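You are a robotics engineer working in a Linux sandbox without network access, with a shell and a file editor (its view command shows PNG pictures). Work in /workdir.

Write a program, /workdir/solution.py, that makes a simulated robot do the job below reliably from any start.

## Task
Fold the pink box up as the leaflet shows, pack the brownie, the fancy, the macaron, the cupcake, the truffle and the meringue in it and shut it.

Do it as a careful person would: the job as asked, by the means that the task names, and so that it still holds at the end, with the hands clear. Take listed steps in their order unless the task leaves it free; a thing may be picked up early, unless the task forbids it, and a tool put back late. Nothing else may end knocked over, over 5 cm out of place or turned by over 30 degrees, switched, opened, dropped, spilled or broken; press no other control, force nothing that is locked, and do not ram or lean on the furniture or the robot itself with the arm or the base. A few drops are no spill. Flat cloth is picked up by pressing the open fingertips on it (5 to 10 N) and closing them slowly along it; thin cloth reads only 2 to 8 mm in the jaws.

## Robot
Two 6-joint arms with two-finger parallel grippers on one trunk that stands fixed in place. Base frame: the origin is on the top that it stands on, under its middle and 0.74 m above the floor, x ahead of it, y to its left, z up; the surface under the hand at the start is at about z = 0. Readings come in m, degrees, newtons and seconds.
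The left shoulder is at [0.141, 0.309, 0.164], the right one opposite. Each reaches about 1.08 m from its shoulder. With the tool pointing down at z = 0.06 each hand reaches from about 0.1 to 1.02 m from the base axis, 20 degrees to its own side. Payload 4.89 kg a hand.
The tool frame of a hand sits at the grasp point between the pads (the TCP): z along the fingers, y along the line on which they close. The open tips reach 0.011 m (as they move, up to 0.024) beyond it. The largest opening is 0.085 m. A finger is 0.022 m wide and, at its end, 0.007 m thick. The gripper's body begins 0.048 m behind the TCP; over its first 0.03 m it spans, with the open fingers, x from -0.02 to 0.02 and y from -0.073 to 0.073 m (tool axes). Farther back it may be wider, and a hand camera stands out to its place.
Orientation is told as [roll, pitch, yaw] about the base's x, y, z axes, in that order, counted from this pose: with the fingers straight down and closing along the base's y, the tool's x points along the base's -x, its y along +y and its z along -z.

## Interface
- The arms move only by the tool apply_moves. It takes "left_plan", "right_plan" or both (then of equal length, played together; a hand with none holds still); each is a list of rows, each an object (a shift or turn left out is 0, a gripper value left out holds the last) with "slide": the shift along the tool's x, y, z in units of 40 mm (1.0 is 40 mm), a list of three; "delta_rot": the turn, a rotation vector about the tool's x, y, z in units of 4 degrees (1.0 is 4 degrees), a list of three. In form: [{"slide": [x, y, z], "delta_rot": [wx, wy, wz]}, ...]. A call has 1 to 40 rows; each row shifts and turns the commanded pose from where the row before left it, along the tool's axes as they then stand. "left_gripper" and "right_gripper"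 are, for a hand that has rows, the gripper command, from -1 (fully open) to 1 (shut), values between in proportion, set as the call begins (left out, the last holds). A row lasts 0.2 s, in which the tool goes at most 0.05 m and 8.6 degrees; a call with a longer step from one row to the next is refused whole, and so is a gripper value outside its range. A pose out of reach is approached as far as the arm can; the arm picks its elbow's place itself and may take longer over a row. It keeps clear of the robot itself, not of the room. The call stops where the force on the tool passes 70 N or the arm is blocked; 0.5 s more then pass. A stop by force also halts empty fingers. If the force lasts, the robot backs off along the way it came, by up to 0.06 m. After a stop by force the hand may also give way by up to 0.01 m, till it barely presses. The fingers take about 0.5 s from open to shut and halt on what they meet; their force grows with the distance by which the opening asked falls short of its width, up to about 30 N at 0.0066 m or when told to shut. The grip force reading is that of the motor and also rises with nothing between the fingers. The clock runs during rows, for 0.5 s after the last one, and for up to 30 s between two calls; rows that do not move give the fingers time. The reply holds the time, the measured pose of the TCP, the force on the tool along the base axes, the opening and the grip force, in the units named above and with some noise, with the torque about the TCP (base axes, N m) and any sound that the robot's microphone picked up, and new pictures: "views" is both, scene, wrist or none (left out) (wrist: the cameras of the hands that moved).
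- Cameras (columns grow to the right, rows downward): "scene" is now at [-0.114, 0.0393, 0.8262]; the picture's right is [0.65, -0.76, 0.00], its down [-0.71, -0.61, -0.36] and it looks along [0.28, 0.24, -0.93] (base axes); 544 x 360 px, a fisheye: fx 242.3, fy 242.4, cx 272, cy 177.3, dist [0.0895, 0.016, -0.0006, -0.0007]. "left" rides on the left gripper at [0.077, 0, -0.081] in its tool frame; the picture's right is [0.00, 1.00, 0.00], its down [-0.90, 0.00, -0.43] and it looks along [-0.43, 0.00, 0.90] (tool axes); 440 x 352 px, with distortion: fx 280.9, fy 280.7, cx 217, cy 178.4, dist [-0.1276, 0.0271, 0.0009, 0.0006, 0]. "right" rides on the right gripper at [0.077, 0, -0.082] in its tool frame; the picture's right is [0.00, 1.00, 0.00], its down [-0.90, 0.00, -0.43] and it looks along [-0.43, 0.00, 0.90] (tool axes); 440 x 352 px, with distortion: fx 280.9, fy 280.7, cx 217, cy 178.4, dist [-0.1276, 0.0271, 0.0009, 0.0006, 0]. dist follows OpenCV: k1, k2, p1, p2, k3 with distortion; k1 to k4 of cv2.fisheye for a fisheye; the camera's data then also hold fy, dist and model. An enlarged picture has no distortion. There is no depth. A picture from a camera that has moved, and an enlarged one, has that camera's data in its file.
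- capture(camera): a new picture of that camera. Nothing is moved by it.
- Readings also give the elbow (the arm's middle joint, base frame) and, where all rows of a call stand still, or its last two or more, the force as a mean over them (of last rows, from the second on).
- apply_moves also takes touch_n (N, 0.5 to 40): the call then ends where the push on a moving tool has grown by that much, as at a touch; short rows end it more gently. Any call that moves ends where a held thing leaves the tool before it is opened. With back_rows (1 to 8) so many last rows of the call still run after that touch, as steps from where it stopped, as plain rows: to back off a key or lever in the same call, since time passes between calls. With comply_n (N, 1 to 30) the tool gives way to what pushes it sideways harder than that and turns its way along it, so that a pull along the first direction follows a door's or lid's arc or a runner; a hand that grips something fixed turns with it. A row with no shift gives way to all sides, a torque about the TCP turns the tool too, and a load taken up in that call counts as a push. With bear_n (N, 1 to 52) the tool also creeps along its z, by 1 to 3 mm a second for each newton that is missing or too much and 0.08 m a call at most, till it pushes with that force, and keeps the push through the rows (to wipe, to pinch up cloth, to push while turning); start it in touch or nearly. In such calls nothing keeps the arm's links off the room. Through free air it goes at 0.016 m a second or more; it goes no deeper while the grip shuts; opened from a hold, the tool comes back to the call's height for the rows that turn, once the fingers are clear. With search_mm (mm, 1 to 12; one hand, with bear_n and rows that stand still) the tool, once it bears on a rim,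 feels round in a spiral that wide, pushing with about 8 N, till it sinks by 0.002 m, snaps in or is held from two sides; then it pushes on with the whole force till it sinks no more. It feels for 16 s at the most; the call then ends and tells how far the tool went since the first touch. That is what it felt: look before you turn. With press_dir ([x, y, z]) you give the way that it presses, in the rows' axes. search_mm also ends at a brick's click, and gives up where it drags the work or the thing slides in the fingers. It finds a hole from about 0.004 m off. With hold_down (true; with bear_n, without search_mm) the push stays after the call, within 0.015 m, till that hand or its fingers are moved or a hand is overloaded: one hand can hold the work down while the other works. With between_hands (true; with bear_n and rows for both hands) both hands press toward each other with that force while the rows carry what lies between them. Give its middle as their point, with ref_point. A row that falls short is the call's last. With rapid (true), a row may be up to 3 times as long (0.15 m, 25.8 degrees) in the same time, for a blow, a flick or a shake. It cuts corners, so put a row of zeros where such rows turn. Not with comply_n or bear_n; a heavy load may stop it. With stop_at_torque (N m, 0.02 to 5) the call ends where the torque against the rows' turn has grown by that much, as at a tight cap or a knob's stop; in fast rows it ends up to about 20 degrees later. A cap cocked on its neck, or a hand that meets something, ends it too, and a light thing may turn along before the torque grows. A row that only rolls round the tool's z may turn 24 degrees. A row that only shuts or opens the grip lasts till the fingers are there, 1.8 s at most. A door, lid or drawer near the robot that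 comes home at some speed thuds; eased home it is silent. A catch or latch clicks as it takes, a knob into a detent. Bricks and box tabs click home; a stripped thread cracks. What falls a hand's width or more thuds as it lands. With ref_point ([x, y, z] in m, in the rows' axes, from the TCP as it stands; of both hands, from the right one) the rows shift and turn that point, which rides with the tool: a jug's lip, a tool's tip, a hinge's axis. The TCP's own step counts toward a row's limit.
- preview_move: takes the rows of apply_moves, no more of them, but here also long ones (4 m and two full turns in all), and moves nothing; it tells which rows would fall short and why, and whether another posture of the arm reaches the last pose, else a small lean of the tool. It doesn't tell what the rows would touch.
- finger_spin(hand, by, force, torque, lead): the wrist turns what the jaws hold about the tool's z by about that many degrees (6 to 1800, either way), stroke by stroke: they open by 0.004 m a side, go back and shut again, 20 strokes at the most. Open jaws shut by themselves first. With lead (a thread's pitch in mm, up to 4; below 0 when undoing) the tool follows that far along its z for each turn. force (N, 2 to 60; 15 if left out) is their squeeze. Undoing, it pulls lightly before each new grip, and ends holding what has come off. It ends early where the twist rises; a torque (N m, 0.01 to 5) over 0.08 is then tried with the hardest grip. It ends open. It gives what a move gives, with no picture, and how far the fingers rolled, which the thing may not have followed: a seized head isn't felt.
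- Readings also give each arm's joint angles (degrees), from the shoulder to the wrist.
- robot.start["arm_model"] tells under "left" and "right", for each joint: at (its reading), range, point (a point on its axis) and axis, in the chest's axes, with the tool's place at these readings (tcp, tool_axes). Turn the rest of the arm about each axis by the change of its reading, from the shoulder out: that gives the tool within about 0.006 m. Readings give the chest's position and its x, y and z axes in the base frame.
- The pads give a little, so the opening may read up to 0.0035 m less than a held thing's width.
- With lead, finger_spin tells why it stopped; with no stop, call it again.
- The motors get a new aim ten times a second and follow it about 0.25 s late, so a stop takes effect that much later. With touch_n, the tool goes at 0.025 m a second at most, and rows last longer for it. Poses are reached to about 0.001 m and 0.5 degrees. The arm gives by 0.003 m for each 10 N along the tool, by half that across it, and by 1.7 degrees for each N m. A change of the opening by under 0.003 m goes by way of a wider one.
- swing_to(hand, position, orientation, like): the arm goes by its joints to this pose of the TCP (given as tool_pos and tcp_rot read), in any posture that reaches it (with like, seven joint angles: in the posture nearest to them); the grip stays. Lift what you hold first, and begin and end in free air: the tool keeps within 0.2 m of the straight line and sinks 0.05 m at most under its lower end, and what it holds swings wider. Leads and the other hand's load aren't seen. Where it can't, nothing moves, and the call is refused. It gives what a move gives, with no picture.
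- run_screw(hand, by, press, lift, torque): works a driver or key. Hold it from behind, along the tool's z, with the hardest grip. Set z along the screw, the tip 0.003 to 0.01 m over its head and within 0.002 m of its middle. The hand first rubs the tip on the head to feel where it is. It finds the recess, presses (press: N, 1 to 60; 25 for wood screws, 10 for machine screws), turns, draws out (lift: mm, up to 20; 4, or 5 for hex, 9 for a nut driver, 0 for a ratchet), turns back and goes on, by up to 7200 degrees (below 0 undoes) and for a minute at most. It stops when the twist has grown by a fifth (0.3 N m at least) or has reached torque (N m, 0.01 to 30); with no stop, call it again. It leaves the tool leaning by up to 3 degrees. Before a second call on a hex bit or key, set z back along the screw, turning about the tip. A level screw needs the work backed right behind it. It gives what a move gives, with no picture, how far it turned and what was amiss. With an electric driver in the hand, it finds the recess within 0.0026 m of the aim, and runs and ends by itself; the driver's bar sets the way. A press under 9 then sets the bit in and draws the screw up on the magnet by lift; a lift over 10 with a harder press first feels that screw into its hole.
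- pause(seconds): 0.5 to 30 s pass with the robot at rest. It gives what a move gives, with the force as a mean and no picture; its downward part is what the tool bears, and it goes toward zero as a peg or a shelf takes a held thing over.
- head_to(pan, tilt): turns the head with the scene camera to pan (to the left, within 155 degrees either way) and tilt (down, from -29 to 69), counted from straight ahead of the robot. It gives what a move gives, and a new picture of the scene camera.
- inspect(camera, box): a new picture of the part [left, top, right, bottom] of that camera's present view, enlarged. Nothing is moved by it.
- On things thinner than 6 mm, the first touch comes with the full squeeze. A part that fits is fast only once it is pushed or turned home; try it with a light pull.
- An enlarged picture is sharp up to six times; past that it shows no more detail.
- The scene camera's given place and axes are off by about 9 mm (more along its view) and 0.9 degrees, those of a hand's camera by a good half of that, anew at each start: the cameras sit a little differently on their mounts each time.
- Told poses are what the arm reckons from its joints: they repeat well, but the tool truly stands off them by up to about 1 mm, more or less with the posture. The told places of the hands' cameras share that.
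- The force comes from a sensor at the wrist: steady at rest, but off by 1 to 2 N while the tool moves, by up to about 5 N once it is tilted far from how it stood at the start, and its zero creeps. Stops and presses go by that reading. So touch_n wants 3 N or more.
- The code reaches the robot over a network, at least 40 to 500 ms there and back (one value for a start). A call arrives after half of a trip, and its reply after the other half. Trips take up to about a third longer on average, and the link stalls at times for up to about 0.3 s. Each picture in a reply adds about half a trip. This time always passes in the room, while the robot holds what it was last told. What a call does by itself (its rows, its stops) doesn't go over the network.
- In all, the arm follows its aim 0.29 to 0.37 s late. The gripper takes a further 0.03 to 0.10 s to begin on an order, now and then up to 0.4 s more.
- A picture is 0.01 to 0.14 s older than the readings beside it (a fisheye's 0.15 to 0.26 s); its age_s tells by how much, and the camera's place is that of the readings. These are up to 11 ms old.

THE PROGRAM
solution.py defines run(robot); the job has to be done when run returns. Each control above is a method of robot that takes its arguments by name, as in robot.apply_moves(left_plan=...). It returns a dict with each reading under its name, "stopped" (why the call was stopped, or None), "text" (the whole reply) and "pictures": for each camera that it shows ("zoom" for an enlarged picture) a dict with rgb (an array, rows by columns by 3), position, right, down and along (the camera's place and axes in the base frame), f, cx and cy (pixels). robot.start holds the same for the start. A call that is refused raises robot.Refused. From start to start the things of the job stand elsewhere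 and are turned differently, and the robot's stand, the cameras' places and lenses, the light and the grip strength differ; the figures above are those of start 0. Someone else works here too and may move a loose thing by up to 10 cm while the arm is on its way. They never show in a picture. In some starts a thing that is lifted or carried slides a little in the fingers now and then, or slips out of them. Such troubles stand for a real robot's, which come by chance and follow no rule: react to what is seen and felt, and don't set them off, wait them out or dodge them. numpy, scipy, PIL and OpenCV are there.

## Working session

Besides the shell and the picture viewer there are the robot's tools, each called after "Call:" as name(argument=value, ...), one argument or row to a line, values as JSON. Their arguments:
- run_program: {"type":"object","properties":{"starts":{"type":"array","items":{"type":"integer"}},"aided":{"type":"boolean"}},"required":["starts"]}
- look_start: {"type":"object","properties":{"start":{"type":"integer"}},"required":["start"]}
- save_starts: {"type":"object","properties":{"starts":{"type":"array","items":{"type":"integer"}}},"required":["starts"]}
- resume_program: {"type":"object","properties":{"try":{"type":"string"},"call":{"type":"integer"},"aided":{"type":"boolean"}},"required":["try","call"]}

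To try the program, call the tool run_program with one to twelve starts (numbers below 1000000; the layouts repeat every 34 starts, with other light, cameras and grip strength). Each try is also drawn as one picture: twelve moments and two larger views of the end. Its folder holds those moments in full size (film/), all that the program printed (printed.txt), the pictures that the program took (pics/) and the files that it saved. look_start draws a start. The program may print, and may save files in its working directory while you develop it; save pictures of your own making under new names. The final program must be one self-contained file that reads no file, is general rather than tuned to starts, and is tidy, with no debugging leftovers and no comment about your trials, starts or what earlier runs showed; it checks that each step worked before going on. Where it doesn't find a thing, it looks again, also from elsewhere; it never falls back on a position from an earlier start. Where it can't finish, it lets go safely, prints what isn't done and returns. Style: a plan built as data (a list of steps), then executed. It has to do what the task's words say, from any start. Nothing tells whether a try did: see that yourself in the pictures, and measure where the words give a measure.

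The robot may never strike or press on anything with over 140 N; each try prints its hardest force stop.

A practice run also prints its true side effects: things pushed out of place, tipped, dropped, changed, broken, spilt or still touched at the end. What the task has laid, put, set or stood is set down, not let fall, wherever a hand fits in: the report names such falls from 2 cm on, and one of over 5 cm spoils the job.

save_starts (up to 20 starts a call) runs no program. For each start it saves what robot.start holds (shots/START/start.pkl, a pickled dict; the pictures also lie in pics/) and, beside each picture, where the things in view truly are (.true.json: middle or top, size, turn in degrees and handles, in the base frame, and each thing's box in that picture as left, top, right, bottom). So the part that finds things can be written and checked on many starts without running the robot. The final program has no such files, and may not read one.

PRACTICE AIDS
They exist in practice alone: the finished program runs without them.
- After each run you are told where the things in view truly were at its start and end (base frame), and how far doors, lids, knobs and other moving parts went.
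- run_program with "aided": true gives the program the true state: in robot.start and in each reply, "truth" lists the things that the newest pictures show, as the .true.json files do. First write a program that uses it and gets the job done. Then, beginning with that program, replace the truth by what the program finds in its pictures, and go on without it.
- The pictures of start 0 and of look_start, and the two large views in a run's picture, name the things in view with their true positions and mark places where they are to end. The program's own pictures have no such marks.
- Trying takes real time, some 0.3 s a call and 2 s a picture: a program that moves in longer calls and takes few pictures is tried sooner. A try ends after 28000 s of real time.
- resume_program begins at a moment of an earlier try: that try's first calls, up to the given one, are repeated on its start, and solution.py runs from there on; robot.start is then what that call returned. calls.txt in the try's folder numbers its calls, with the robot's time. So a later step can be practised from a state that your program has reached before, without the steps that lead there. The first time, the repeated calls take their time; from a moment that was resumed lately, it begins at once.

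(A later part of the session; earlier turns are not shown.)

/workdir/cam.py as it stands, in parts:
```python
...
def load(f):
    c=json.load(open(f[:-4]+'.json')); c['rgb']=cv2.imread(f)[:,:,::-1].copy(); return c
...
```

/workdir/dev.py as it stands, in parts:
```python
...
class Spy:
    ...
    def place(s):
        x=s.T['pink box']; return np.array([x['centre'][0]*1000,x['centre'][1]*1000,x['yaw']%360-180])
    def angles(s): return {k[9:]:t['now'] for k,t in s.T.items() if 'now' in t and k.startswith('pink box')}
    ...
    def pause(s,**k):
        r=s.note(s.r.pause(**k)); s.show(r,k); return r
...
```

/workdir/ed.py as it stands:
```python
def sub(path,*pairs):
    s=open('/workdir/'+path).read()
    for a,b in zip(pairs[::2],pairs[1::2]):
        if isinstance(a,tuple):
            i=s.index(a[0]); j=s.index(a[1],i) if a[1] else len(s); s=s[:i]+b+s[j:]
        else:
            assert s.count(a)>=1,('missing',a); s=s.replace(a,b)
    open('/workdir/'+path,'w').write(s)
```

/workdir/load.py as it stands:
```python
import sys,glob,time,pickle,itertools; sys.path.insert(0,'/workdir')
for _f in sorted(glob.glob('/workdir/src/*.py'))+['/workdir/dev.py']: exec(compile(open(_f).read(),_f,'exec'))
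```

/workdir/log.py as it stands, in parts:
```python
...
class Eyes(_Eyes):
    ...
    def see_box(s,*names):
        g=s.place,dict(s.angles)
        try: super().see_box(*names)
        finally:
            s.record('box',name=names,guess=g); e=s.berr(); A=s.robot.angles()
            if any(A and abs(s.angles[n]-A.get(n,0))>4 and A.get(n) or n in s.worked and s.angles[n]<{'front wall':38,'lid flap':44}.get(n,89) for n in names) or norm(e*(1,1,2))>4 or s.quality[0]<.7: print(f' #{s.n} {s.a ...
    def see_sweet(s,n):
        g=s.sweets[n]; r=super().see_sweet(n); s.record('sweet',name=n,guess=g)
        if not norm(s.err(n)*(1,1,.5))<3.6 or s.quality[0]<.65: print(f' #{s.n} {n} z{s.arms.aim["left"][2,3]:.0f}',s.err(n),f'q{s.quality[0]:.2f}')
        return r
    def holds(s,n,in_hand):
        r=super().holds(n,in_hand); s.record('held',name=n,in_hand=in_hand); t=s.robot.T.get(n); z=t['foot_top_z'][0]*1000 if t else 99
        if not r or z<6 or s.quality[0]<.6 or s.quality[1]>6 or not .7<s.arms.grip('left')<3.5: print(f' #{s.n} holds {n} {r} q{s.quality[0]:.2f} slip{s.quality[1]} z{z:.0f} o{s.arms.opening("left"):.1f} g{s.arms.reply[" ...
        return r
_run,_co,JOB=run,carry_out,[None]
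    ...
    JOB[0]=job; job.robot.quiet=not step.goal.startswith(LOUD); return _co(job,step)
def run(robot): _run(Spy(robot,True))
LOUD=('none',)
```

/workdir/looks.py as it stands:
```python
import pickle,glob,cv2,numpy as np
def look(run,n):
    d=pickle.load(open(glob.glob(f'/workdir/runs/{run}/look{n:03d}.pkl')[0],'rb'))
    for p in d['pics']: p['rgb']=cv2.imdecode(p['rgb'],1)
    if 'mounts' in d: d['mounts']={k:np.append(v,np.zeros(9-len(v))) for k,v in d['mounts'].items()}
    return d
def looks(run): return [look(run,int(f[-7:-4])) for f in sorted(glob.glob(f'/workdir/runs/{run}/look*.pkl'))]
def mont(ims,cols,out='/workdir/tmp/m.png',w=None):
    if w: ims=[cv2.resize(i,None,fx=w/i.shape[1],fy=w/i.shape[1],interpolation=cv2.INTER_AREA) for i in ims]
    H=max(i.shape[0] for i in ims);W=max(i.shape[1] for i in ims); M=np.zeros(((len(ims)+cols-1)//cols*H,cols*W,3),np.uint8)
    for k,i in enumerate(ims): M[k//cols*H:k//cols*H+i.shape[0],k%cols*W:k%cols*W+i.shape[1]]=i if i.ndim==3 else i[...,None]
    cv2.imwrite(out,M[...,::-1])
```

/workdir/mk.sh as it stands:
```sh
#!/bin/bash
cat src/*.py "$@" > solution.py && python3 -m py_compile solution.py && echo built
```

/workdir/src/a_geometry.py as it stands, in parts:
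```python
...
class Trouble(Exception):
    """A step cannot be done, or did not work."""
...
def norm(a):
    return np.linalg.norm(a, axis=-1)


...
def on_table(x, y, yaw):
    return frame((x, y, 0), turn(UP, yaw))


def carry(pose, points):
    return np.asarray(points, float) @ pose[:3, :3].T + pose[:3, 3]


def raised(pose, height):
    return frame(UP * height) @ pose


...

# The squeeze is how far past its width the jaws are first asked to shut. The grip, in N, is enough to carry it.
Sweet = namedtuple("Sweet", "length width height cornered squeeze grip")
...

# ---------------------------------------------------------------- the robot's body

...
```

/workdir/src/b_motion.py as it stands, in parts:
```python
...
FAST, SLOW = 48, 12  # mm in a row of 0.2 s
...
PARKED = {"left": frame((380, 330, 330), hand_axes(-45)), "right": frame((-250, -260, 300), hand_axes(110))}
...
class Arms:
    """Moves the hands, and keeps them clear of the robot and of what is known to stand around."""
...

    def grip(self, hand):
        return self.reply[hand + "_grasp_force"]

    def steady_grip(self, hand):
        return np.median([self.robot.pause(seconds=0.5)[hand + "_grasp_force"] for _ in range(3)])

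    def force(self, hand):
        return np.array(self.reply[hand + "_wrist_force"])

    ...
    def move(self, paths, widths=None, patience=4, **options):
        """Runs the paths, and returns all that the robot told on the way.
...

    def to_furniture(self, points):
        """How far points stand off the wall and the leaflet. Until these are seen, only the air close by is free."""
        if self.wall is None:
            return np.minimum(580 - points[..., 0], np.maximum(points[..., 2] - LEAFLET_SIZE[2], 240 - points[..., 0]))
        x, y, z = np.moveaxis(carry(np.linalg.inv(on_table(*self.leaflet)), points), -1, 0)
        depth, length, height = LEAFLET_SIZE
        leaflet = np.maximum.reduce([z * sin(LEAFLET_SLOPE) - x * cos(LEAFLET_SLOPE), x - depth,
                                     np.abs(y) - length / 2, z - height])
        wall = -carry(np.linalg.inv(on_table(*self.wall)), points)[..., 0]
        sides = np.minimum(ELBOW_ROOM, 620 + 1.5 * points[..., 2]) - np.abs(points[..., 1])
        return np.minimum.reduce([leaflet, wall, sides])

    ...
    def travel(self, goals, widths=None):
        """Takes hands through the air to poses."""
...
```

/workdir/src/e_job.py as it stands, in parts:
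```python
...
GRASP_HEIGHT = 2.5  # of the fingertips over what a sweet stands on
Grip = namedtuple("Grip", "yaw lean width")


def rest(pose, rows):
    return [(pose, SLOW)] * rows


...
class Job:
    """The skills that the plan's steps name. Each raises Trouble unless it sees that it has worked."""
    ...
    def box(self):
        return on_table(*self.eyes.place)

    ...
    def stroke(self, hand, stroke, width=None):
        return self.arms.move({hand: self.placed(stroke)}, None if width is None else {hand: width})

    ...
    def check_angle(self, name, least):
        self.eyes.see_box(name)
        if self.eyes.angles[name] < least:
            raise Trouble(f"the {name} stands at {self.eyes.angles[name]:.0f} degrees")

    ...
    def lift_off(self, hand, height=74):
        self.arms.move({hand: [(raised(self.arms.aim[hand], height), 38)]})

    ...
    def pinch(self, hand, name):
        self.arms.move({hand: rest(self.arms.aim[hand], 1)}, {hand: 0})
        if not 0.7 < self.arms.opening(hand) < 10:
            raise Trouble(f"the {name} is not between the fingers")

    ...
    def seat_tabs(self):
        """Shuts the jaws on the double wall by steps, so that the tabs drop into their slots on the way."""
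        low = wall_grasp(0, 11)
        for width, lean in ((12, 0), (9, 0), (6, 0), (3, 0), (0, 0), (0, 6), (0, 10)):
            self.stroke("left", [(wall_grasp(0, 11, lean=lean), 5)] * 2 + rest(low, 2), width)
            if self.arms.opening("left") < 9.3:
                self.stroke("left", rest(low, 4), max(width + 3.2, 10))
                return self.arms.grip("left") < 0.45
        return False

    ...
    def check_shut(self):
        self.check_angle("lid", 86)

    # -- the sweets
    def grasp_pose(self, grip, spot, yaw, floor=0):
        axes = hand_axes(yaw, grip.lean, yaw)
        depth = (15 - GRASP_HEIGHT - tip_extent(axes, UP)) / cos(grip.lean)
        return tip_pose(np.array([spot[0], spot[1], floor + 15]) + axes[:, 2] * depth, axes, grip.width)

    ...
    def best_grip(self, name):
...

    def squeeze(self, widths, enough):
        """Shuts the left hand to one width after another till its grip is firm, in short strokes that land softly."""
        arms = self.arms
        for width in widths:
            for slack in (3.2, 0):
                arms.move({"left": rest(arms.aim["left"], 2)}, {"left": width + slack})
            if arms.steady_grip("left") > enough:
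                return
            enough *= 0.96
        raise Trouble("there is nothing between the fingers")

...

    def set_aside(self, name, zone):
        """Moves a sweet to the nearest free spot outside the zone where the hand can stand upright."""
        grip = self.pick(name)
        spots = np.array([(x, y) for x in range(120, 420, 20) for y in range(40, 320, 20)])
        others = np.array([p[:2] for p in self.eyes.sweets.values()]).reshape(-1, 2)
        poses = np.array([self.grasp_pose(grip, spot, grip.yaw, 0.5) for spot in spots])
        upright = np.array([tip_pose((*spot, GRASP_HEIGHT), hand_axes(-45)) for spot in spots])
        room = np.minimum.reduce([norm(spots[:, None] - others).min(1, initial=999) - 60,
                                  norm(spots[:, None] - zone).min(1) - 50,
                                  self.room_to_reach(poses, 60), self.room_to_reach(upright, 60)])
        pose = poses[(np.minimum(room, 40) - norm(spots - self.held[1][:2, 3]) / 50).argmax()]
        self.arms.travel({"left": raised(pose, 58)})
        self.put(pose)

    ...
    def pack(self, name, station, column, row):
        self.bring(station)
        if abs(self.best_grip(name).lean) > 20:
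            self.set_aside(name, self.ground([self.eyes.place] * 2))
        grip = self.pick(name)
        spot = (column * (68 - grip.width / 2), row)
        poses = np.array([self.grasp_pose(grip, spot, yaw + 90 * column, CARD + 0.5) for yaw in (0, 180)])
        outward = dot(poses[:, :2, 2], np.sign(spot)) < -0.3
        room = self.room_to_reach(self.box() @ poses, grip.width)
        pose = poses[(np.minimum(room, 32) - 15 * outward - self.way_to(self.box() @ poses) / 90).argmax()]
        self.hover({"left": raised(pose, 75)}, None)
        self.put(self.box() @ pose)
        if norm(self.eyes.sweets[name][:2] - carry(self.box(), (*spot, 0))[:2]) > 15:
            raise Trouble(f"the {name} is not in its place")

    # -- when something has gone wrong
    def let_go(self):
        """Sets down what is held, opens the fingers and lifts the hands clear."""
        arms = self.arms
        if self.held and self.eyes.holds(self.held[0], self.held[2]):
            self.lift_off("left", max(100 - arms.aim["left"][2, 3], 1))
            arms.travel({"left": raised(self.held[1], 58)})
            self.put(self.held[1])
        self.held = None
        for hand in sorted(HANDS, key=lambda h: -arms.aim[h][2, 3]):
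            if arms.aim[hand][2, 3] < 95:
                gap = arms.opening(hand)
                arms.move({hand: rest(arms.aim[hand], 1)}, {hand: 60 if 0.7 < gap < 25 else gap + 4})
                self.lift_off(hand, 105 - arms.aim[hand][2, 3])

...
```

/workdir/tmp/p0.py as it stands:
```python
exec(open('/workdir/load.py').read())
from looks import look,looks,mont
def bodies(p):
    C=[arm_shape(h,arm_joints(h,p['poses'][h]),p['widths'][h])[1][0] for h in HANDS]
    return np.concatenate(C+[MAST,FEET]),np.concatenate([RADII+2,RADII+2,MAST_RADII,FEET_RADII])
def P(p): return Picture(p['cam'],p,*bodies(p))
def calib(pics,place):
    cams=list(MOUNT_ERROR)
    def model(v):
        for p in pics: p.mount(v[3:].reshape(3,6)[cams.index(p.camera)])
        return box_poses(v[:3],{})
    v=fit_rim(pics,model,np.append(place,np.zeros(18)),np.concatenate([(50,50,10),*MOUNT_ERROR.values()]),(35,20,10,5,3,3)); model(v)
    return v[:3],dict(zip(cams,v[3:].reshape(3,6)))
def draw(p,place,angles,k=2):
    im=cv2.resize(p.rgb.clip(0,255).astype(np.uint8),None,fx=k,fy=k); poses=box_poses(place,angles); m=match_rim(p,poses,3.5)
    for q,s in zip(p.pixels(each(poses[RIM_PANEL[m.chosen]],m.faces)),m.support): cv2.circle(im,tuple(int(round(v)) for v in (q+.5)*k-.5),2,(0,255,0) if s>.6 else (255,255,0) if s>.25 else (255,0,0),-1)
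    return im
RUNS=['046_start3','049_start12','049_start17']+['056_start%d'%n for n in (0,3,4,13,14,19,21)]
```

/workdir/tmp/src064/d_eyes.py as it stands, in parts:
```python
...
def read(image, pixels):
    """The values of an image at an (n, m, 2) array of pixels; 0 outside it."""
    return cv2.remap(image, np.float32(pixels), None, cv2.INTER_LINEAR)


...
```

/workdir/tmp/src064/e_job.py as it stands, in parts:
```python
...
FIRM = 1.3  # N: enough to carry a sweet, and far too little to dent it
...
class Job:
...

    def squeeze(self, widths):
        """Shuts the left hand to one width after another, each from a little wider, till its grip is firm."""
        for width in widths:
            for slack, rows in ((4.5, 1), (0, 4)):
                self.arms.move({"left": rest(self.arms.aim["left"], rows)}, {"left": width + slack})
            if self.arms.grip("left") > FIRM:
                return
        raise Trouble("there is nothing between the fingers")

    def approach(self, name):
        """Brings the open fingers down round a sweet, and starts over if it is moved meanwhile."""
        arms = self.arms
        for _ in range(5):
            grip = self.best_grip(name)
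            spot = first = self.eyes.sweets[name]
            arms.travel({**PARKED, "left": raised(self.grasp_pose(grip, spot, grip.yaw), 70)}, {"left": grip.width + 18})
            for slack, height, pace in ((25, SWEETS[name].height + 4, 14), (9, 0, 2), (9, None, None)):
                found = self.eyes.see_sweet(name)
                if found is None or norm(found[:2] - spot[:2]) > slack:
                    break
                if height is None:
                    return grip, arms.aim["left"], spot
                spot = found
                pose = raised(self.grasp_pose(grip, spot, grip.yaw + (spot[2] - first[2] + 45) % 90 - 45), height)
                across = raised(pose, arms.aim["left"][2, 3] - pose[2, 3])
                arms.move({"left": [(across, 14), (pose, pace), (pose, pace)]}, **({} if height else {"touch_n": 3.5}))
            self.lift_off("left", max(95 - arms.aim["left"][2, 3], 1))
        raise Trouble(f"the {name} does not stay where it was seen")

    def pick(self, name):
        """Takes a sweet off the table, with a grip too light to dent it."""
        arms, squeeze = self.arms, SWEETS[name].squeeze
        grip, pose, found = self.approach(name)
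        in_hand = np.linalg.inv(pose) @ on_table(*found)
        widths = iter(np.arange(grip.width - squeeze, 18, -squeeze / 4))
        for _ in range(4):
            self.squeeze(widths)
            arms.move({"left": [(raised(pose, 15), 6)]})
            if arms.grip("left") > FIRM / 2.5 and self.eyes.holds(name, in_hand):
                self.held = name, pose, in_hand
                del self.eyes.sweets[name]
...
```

View /workdir/tmp/m.png

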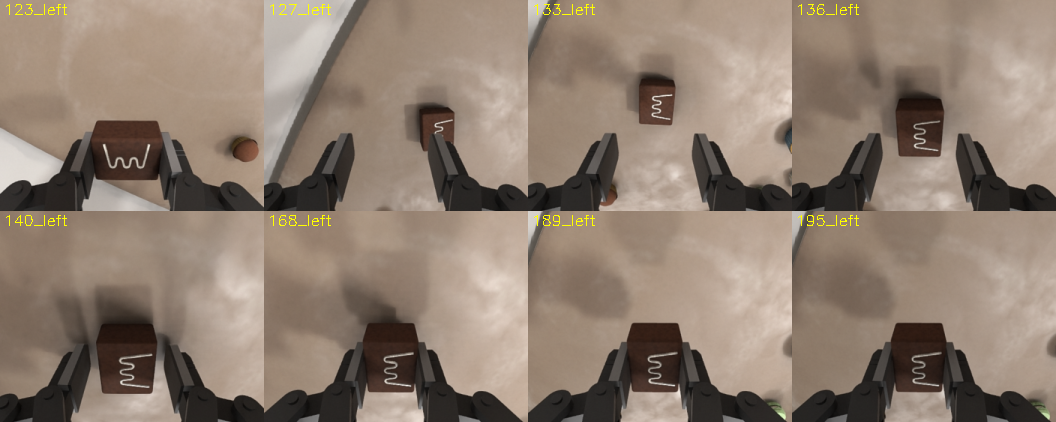

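```bash
cd /workdir && python3 - <<'E'
from ed import sub
sub('src/a_geometry.py',('# The squeeze is how far','# ---------------------------------------------------------------- the robot\'s body'),'''# The squeeze is how far past its width the jaws are first asked to shut, the step how much more at each try.
Sweet = namedtuple("Sweet", "length width height cornered squeeze step")
SWEETS = {
    "brownie": Sweet(46, 34, 22, True, 2.8, 0.6),
    "fancy": Sweet(40, 40, 24, True, 1.2, 0.4),
    "macaron": Sweet(41, 41, 23, False, 0.5, 0.4),
    "cupcake": Sweet(40, 40, 37, False, 4.2, 0.7),
    "truffle": Sweet(31, 31, 27, False, 1.6, 0.4),
    "meringue": Sweet(40, 40, 31, False, 0.7, 0.3),
}


def twist_between(sweet, place, earlier):
    """The least turn that takes a sweet from one place to another."""
    period = 90 if sweet.length == sweet.width else 180
    return (place[2] - earlier[2] + period / 2) % period - period / 2


''')
sub('src/e_job.py','Grip = namedtuple("Grip", "yaw lean width")\n','''FIRM = 0.75  # N: enough to carry a sweet, and far too little to dent it
Grip = namedtuple("Grip", "yaw lean width")
Load = namedtuple("Load", "name grip taken_at in_hand")
''',
('    def squeeze(self, widths, enough):','    def set_aside('),'''    def squeeze(self, widths):
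        """Shuts the left hand to one width after another till its grip is firm, in short strokes that land softly."""
        for width in widths:
            for slack in (3.2, 0):
                self.arms.set_jaws("left", width + slack)
            if self.arms.grip("left") > FIRM:
                return
        raise Trouble("there is nothing between the fingers")

    def approach(self, name):
        """Brings the open fingers down round a sweet, and starts over if it is moved meanwhile."""
        arms, sweet = self.arms, SWEETS[name]
        for _ in range(5):
            grip = self.best_grip(name)
            spot = first = self.eyes.sweets[name]
            arms.travel({**PARKED, "left": raised(self.grasp_pose(grip, spot, grip.yaw), 70)}, {"left": grip.width + 18})
            for slack, height, pace in ((25, sweet.height + 4, 14), (9, 0, 2), (9, None, None)):
                found = self.eyes.see_sweet(name)
                if found is None or max(norm(found[:2] - spot[:2]), abs(twist_between(sweet, found, spot))) > slack:
                    break
                if height is None:
                    return Load(name, grip, arms.aim["left"], np.linalg.inv(arms.aim["left"]) @ on_table(*spot))
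                spot = found
                pose = raised(self.grasp_pose(grip, spot, grip.yaw + twist_between(sweet, spot, first)), height)
                across = raised(pose, arms.aim["left"][2, 3] - pose[2, 3])
                arms.move({"left": [(across, 14), (pose, pace), (pose, pace)]}, **({} if height else {"touch_n": 3.5}))
            self.lift_off("left", max(95 - arms.aim["left"][2, 3], 1))
        raise Trouble(f"the {name} does not stay where it was seen")

    def pick(self, name):
        """Takes a sweet off the table, with a grip too light to dent it."""
        arms, sweet = self.arms, SWEETS[name]
        _, grip, pose, in_hand = load = self.approach(name)
        widths = iter(grip.width - sweet.squeeze - np.arange(0, 3.1 + 2 * self.attempt, sweet.step))
        for _ in range(4):
            arms.move({"left": rest(arms.aim["left"], 2) + [(pose, 5)]}, {"left": grip.width + 8})
            self.squeeze(widths)
            arms.move({"left": [(raised(pose, 15), 6)]})
            if arms.grip("left") > FIRM / 2 and self.eyes.holds(name, in_hand):
                self.held = load
                del self.eyes.sweets[name]
                arms.move({"left": [(raised(pose, 58), 20)]})
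                return grip
            arms.move({"left": [(raised(pose, 5), 5)]})
        raise Trouble(f"the {name} does not come up with the fingers")

    def put(self, pose):
        """Sets the held sweet down and lets go of it."""
        arms, (name, grip, _, in_hand) = self.arms, self.held
        if not self.eyes.holds(name, in_hand):
            raise Trouble(f"the {name} has slipped out of the fingers")
        arms.move({"left": [(raised(pose, 50), 25), (raised(pose, self.eyes.slip + 10), 20),
                            (raised(pose, max(self.eyes.slip - 2, 0)), 5)]})
        self.held = None
        for slack in (5, 9, 13):
            arms.set_jaws("left", grip.width + slack)
            if arms.grip("left") < FIRM / 2:
                break
        arms.move({"left": [(raised(pose, 30), 15), (raised(pose, 75), 25)]})
        spot = self.eyes.sweets[name] = np.append((pose @ in_hand)[:2, 3], 0)
        found = self.eyes.see_sweet(name)
        if found is None or norm(found[:2] - spot[:2]) > 15:
            raise Trouble(f"the {name} is not where it was set down")

''','norm(spots - self.held[1][:2, 3])','norm(spots - self.held.taken_at[:2, 3])',
'''        if norm(self.eyes.sweets[name][:2] - carry(self.box(), (*spot, 0))[:2]) > 15:
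            raise Trouble(f"the {name} is not in its place")
''','',
'self.eyes.holds(self.held[0], self.held[2])','self.eyes.holds(self.held.name, self.held.in_hand)',
'raised(self.held[1], 58)','raised(self.held.taken_at, 58)','self.put(self.held[1])','self.put(self.held.taken_at)',
'self.arms.move({hand: rest(self.arms.aim[hand], 1)}, {hand: 0})','self.arms.set_jaws(hand, 0)',
'arms.move({hand: rest(arms.aim[hand], 1)}, {hand: 60 if 0.7 < gap < 25 else gap + 4})','arms.set_jaws(hand, 60 if 0.7 < gap < 25 else gap + 4)',
'self.stroke("left", rest(low, 4), max(width + 3.2, 10))','self.stroke("left", rest(low, 2), max(width + 3.2, 10))')
sub('src/b_motion.py',('    def grip(self, hand):','    def force('),'''    def grip(self, hand):
        """The force of the jaws, once it has settled."""
        return np.median([self.robot.pause(seconds=0.5)[hand + "_grasp_force"] for _ in range(3)])

''','    def to_furniture(','''    def set_jaws(self, hand, width):
        self.move({hand: [(self.aim[hand], SLOW)] * 2}, {hand: width})

    def to_furniture(''')
sub('log.py',"if not r or z<6 or s.quality[0]<.6 or s.quality[1]>6 or not .7<s.arms.grip('left')<3.5:","if not r or z<6 or s.quality[0]<.6 or s.quality[1]>6:",
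"def run(robot): _run(Spy(robot,True))","""GR=[]; _g=Arms.grip; _p=Job.pick
def grip(s,h):
    f=_g(s,h); GR.append(f'{f:.1f}'.lstrip('0')); return f
def pick(s,n):
    GR.append('|'+n[:2]); return _p(s,n)
Arms.grip=grip; Job.pick=pick
def run(robot): _run(Spy(robot,True)); print(re.sub(r' \\.[01] \\|',' |',' '.join(GR)))""")
E
grep -n "rest(low, 4)\|\.grip(" src/*.py; sed -n '/def seat_tabs/,/return False/p' src/e_job.py; cat src/c_paths.py
```

```text
src/e_job.py:282:                return self.arms.grip("left") < 0.45
src/e_job.py:365:            if self.arms.grip("left") > FIRM:
src/e_job.py:398:            if arms.grip("left") > FIRM / 2 and self.eyes.holds(name, in_hand):
src/e_job.py:416:            if arms.grip("left") < FIRM / 2:
    def seat_tabs(self):
        """Shuts the jaws on the double wall by steps, so that the tabs drop into their slots on the way."""
        low = wall_grasp(0, 11)
        for width, lean in ((12, 0), (9, 0), (6, 0), (3, 0), (0, 0), (0, 6), (0, 10)):
            self.stroke("left", [(wall_grasp(0, 11, lean=lean), 5)] * 2 + rest(low, 2), width)
            if self.arms.opening("left") < 9.3:
                self.stroke("left", rest(low, 2), max(width + 3.2, 10))
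                return self.arms.grip("left") < 0.45
        return False
# ---------------------------------------------------------------- fingertip paths, in the box frame

CREEP_TIME = 4.5  # a crease that is kept bent this long springs back less
SPRING_BACK = 66


def crease_plane(name, along, axes):
    """A panel's length, and the pose that has the fingertip's near face s beyond its crease, z up."""
    panel = PANELS[name]
    out = np.array([*panel.outward, 0.0])
    length = (np.subtract(panel.outline, panel.crease) @ panel.outward).max()
    origin = np.array([*panel.crease, 0]) + np.abs(np.cross(UP, out)) * along
    origin = origin + out * tip_extent(axes, out) + UP * tip_extent(axes, UP)
    return length, lambda s, z: tip_pose(origin + out * s + UP * z, axes)


def lift_strokes(name, along, axes):
    """Rubs a flat panel's edge up off the table, then goes under it again and takes it to 55 degrees."""
    length, at = crease_plane(name, along, axes)
    r = length - 6
    first = [(at(length + 5, z), pace) for z, pace in ((75, FAST), (12, 32), (3, 4.5), (-1.2, 1.1), (-1.2, 1))]
    first += [(at(r, -1.2), 1), (at(r, -1.2), SLOW)]
    first += [(at(r * cos(a), r * sin(a)), SLOW) for a in range(5, 46, 5)]
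    first += [(at(length + 6, 30), SLOW), (at(length + 6, 9), SLOW), (at(length + 6, 1.5), 4)]
    second = [(at(r, 1.5), 4.5)] + [(at(r * cos(a), r * sin(a) - min(a / 3, 6)), SLOW) for a in range(10, 56, 9)]
    return [first, second]


def fold_strokes(name, along, bend):
    """Lifts a flat panel and bends it over so far that it springs back to about upright."""
    axes = hand_axes(0)
    length, at = crease_plane(name, along, axes)
    first, second = lift_strokes(name, along, axes)
    for a, r in np.linspace((72, 0.68 * length), (bend, 0.85 * length), 8):
        second.append((at(r * cos(a) + CARD / 2 * sin(a), r * sin(a) + CARD / 2 * (1 - cos(a))), SLOW))
    return [first, second, [(at(-25, 0.8 * length), 16), (at(-5, length + 25), 24)]]


def ear_grasp(name, yaw, angle):
    """The pose that pinches an ear from above, with the ear turned in by an angle."""
    panel = PANELS[name]
    side, end = np.sign(panel.crease[0]), panel.outward[1]
    angles = {panel.parent: 90}
    upright = panel_poses(angles)[name]
    pinch = tip_pose(carry(upright, (side * 139, end * 125, 0)), hand_axes(yaw))
    return panel_poses({**angles, name: angle})[name] @ np.linalg.inv(upright) @ pinch


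def ear_strokes(name, yaw, start, bend):
    """Goes down astride an ear, twists it in about its crease, and eases it back."""
    def twist(a, b):
        return [(ear_grasp(name, yaw, angle), 20) for angle in np.linspace(a, b, int(abs(b - a) / 8.3) + 2)]

    over, back = twist(start, bend), twist(bend, bend - SPRING_BACK)
    return [[(raised(over[0][0], 40), FAST), over[0]], over, back, [back[-1]] * 2 + [(raised(back[-1][0], 50), 25)]]


def front_strokes():
    """Lifts the inner wall's edge, then stands it and the front wall up as one."""
    def at(s, z, lean):
        return hook_pose("front wall", 0, s, z, lean, 180)

    first, second = lift_strokes("inner wall", 0, hand_axes(270))
    arc = [(at(100 * cos(a), 100 * sin(a) - min(a / 6, 12), np.interp(a, (60, 108), (0, 20))), SLOW)
           for a in range(6, 109, 6)]
    return [first, second[:1] + arc, [(at(10, 100, 12), 20), (at(50, 125, 4), FAST)]]


ROLL_WIDTHS = 32, 20


def roll_strokes(crest):
    """One open finger rolls the inner wall over, close to its creases; the other backs the front wall."""
    def at(s, z, lean, width=ROLL_WIDTHS[0]):
        to_middle = width / 2 * np.array([0, -cos(lean), sin(lean)])
        return tip_pose((0, PANELS["front wall"].crease[1] + s, z) + to_middle, hand_axes(0, lean, 90), width)

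    over = [(at(s, min(z, crest), 28), 14) for s, z in ((85, 45), (50, 66), (25, 76), (8, 72), (4, 60))]
    down = [(at(s, min(z, crest), lean, ROLL_WIDTHS[1]), 5) for s, z, lean in
            ((4, 55, 28), (4, 49, 28), (2, 44, 28), (1, 41, 20), (1, 35, 10), (1, 27, 0), (1, 12, 0))]
    return [[(at(125, 110, 28), FAST), (at(130, 32, 28), 32)] + over, down]


def wall_grasp(along, z, yaw=0, lean=0):
    """Shut fingertips at the rolled front wall."""
    return tip_pose((along, 77, z), hand_axes(yaw, lean, 90))


def hook_pose(name, along, s, z, lean, yaw=0, width=0):
    """The fingertips' leading corner s beyond a crease and z up, the wrist leaning outward."""
    panel = PANELS[name]
    out = np.array([*panel.outward, 0.0])
    toward = atan2(out[1], out[0])
    corner = np.array([*panel.crease, 0]) + np.abs(np.cross(UP, out)) * along + out * s + UP * z
    middle = corner + FINGERTIPS[0] * (out * cos(lean) - UP * sin(lean))
    return tip_pose(middle, hand_axes(toward + yaw, lean, toward), width)


def hook_strokes(name, along, bend):
    """Goes under a panel that stands out over the table's edge and bends it over."""
    def at(s, z, lean=16):
        return hook_pose(name, along, s, z, lean)

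    over = [(at(34 * cos(a) + CARD / 2 * sin(a), 34 * sin(a) + CARD / 2 * (1 - cos(a)),
                np.interp(a, (40, 130), (16, 0))), SLOW) for a in np.linspace(0, bend, 12)]
    return [[(at(54, 75), FAST), (at(54, 12), 32), (at(54, -24), 6)], [(at(37, -24), 6)] + over,
            [(at(44 * cos(bend - 35), 44 * sin(bend - 35), 0), 16), (at(75 * cos(bend - 66), 75, 0), 24)]]


def at_back(s, z, width=0):
    return hook_pose("back wall", 0, s, z, 22, 0, width)


def at_front(y, z, lean=12):
    return hook_pose("front wall", -20, y - PANELS["front wall"].crease[1], z, lean, 180)


def over_hinge(first, last):
    """Pushes the lid down from one slope to another."""
    return [(at_back(-96 * cos(slope), 53.6 + 96 * sin(slope)), 12)
            for slope in np.linspace(first, last, int(abs(first - last) / 7) + 2)]


def lid_stroke():
    """Swings the lid up from below, and over till its wings are between the sides."""
    return ([(at_back(246, 75), FAST), (at_back(246, -25), 25), (at_back(193, -25), 12)]
            + [(at_back(r * cos(a), r * sin(a)), 28) for a, r in np.linspace((0, 190), (90, 150), 10)]
            + over_hinge(83, 41))


def tuck_strokes():
    """Hand, stroke and opening: the right hand backs the box, the left one steers the flap in."""
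    wide = 70
    return [
        ("right", over_hinge(41, 21), 0),
        ("left", [(at_front(76, 108, 18), 12)], 0),
        ("right", over_hinge(21, 34) + [(at_back(20, 85), 25)], 0),
        ("right", [(at_back(20, 85, wide), 12)] * 2 + [(at_back(20, 42, wide), 22), (at_back(0, 42, wide), 5)], wide),
        ("left", [(at_front(y, z), 5) for y, z in ((83, 99), (74, 90), (64, 82), (64, 82), (65, 70), (66, 58.5))], 0),
        ("left", [(at_front(84, 62), 7), (at_front(84, 102), 25), (at_front(45, 102), 25),
                  (at_front(45, 80, 4), 12), (at_front(45, 52.5, 0), 5)], 0),
    ]
```

```bash
cd /workdir && ./mk.sh dev.py log.py && cat tmp/v.py tmp/q1.py && cat runs/064_start45/printed.txt | tail -6
```

```text
built
"""v.py run n.k[t] ... : overlay of the estimate (or the truth, t) on picture k of look n"""
exec(open('/workdir/tmp/p0.py').read())
r=sys.argv[1]; ims=[]
for a in sys.argv[2:]:
    if '_' in a: r=a; continue
    n,k=(a.rstrip('tn').split('.')+['0'])[:2]
    d=look(r,int(n)); p=P(d['pics'][int(k)]); p.mount(d['mounts'][p.camera]); im=np.uint8(cv2.resize(p.rgb,None,fx=2,fy=2)) if a[-1]=='n' else draw(p,d['est'][0],d['angles'] if a[-1]=='t' else d['est'][1]); cv2.putText(im,a,(10,40),0,1.3,(255,255,255),3); ims.append(im[:870])
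mont(ims,3,w=640)
"""replay of see_box on logged runs"""
exec(open('/workdir/tmp/p0.py').read()); import types; ab=lambda k:''.join(w[0] for w in k.split())
for r in sys.argv[1:]:
    E=Eyes(None,types.SimpleNamespace()); out=[]; errs=[]; t=time.time(); Q=[]
    for i,d in enumerate(looks(r)):
        if d['tag']!='box': continue
        E.box_views=lambda:[P(p).mount(d['mounts'][p['cam']]) for p in d['pics']]; E.fixed=d['fixed']; E.worked=d['worked']; E.place,E.angles=d['guess']; names=d['name']
        try: E.see_box(*names)
        except Trouble: out.append(f'{i+1}!')
        e=E.place-d['place']; errs.append(e); Q.append(E.quality[0])
        bad=[n for n in names if abs(E.angles[n]-d['angles'].get(n,0))>3]
        if bad: out.append(f"{i+1}:"+','.join(f"{ab(n)}{E.angles[n]:.0f}/{d['angles'].get(n,0):.0f}" for n in bad))
    print(r,'mean',np.median(errs,0),'sd',np.std(errs,0),f'q{np.median(Q):.2f} min{min(Q):.2f} {(time.time()-t)/len(errs):.1f}s',' '.join(out),flush=True)
 #85 holds macaron True q0.95 slip-2 z15 o41.6 g4.9
 #87 holds macaron True q1.03 slip-2 z78 o41.6 g5.1
 #116 829s [1.4 0.  0.3] q0.90 l81/92
Could not take the hands away: the lid stands at 81 degrees.
 #117 around [1.4 0.  0.3] nan nan nan nan nan nan
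The box is folded, packed and shut.
```

```bash
cd /workdir && cat tmp/p0.py; export OMP_NUM_THREADS=1; python3 tmp/v.py 064_start45 116.0 116.0t 116.0n 115.0 115.1 115.2; python3 - <<'E'
exec(open('/workdir/tmp/p0.py').read())
for r in sorted(glob.glob('runs/058_*')+glob.glob('runs/064_*')):
    fs=sorted(glob.glob(r+'/look*.pkl'))[-4:]; o=[]
    for f in fs:
        d=pickle.load(open(f,'rb'))
        if d['tag']=='box' and d['name']==('lid',): o.append(f"{len(d['pics'])}:"+'/'.join(f"{d['est'][1][k]:.0f}" for k in('back wall','lid','lid flap'))); t='/'.join(f"{d['angles'][k]:.0f}" for k in('back wall','lid','lid flap'))
    print(r[5:],*o,t)
E
```

```text
exec(open('/workdir/load.py').read())
from looks import look,looks,mont
def bodies(p):
    C=[arm_shape(h,arm_joints(h,p['poses'][h]),p['widths'][h])[1][0] for h in HANDS]
    return np.concatenate(C+[MAST,FEET]),np.concatenate([RADII+2,RADII+2,MAST_RADII,FEET_RADII])
def P(p): return Picture(p['cam'],p,*bodies(p))
def calib(pics,place):
    cams=list(MOUNT_ERROR)
    def model(v):
        for p in pics: p.mount(v[3:].reshape(3,6)[cams.index(p.camera)])
        return box_poses(v[:3],{})
    v=fit_rim(pics,model,np.append(place,np.zeros(18)),np.concatenate([(50,50,10),*MOUNT_ERROR.values()]),(35,20,10,5,3,3)); model(v)
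    return v[:3],dict(zip(cams,v[3:].reshape(3,6)))
def draw(p,place,angles,k=2):
    im=cv2.resize(p.rgb.clip(0,255).astype(np.uint8),None,fx=k,fy=k); poses=box_poses(place,angles); m=match_rim(p,poses,3.5)
    for q,s in zip(p.pixels(each(poses[RIM_PANEL[m.chosen]],m.faces)),m.support): cv2.circle(im,tuple(int(round(v)) for v in (q+.5)*k-.5),2,(0,255,0) if s>.6 else (255,255,0) if s>.25 else (255,0,0),-1)
    return im
RUNS=['046_start3','049_start12','049_start17']+['056_start%d'%n for n in (0,3,4,13,14,19,21)]
058_start0 3:87/93/87 1:86/93/87 88/92/88
058_start1 3:88/93/87 1:87/93/87 88/93/87
058_start13 3:87/92/87 1:86/93/87 88/93/87
058_start14 3:87/92/87 1:86/94/87 88/93/87
058_start2 3:88/91/87 1:86/93/87 88/92/88
058_start3 3:88/91/87 1:86/93/87 88/92/87
058_start4 3:88/91/87 1:86/93/87 88/92/88
058_start6 3:88/93/87 1:86/93/87 88/93/87
064_start41 3:88/92/87 1:86/93/87 88/92/88
064_start42 3:87/92/87 1:86/93/87 88/93/87
064_start43 3:87/93/87 1:86/93/87 88/93/87
064_start44 3:87/92/87 1:86/94/87 88/93/87
064_start45 1:98/81/87 1:86/92/87 1:86/93/87 88/92/88
064_start46 3:87/92/87 1:86/93/87 88/92/88
064_start49 3:88/93/87 1:86/93/87 88/93/87
064_start50 3:87/92/87 1:86/93/87 88/92/88
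064_start51 3:87/92/87 1:87/93/87 88/93/87
064_start52 3:88/90/87 1:86/93/87 88/93/87
064_start56 3:88/92/87 1:86/93/87 88/93/87
064_start57 3:88/92/87 1:86/93/87 88/93/87
```

View /workdir/tmp/m.png

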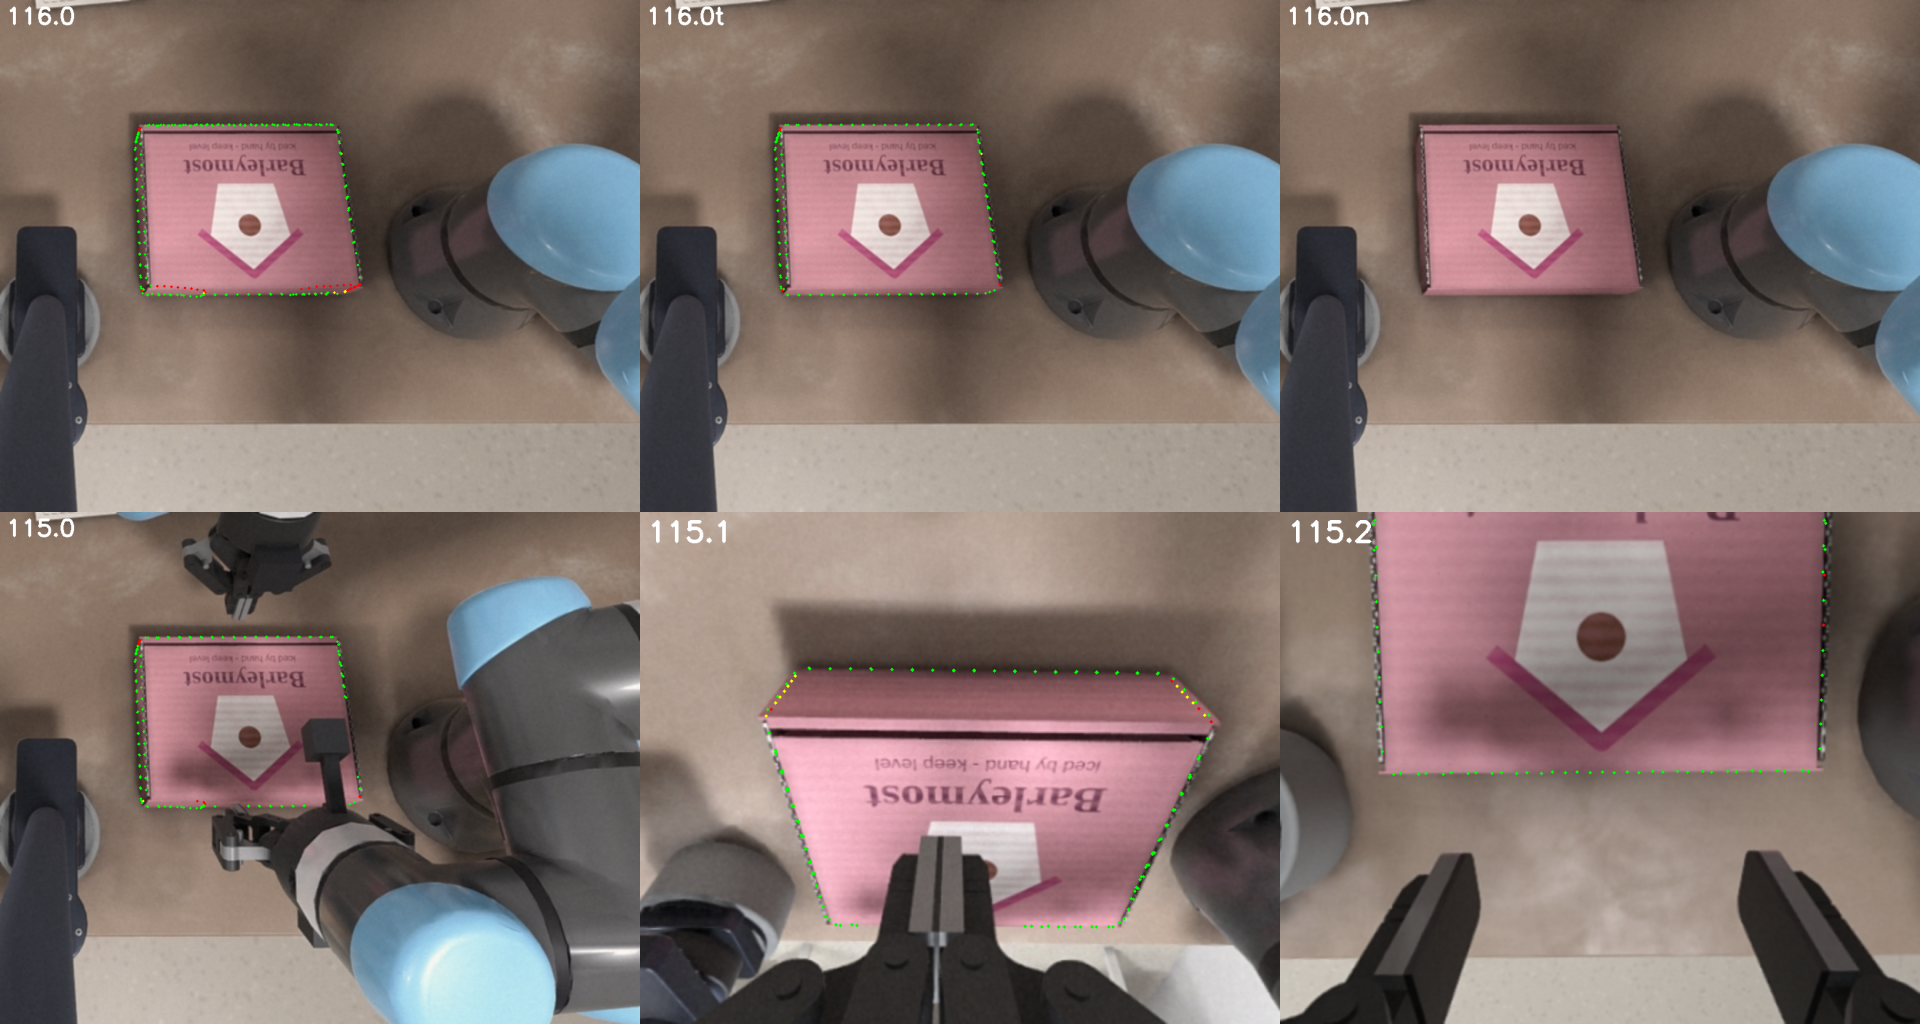

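```bash
cd /workdir && python3 - <<'E'
from ed import sub
sub('src/e_job.py','''        self.check_angle("lid", 86)
''','''        self.eyes.see_box("lid")
        slope = 180 - self.eyes.angles["back wall"] - self.eyes.angles["lid"]
        if slope > 5:
            raise Trouble(f"the lid stands open by {slope:.0f} degrees")
''')
E
./mk.sh dev.py log.py
```

```text
built
```

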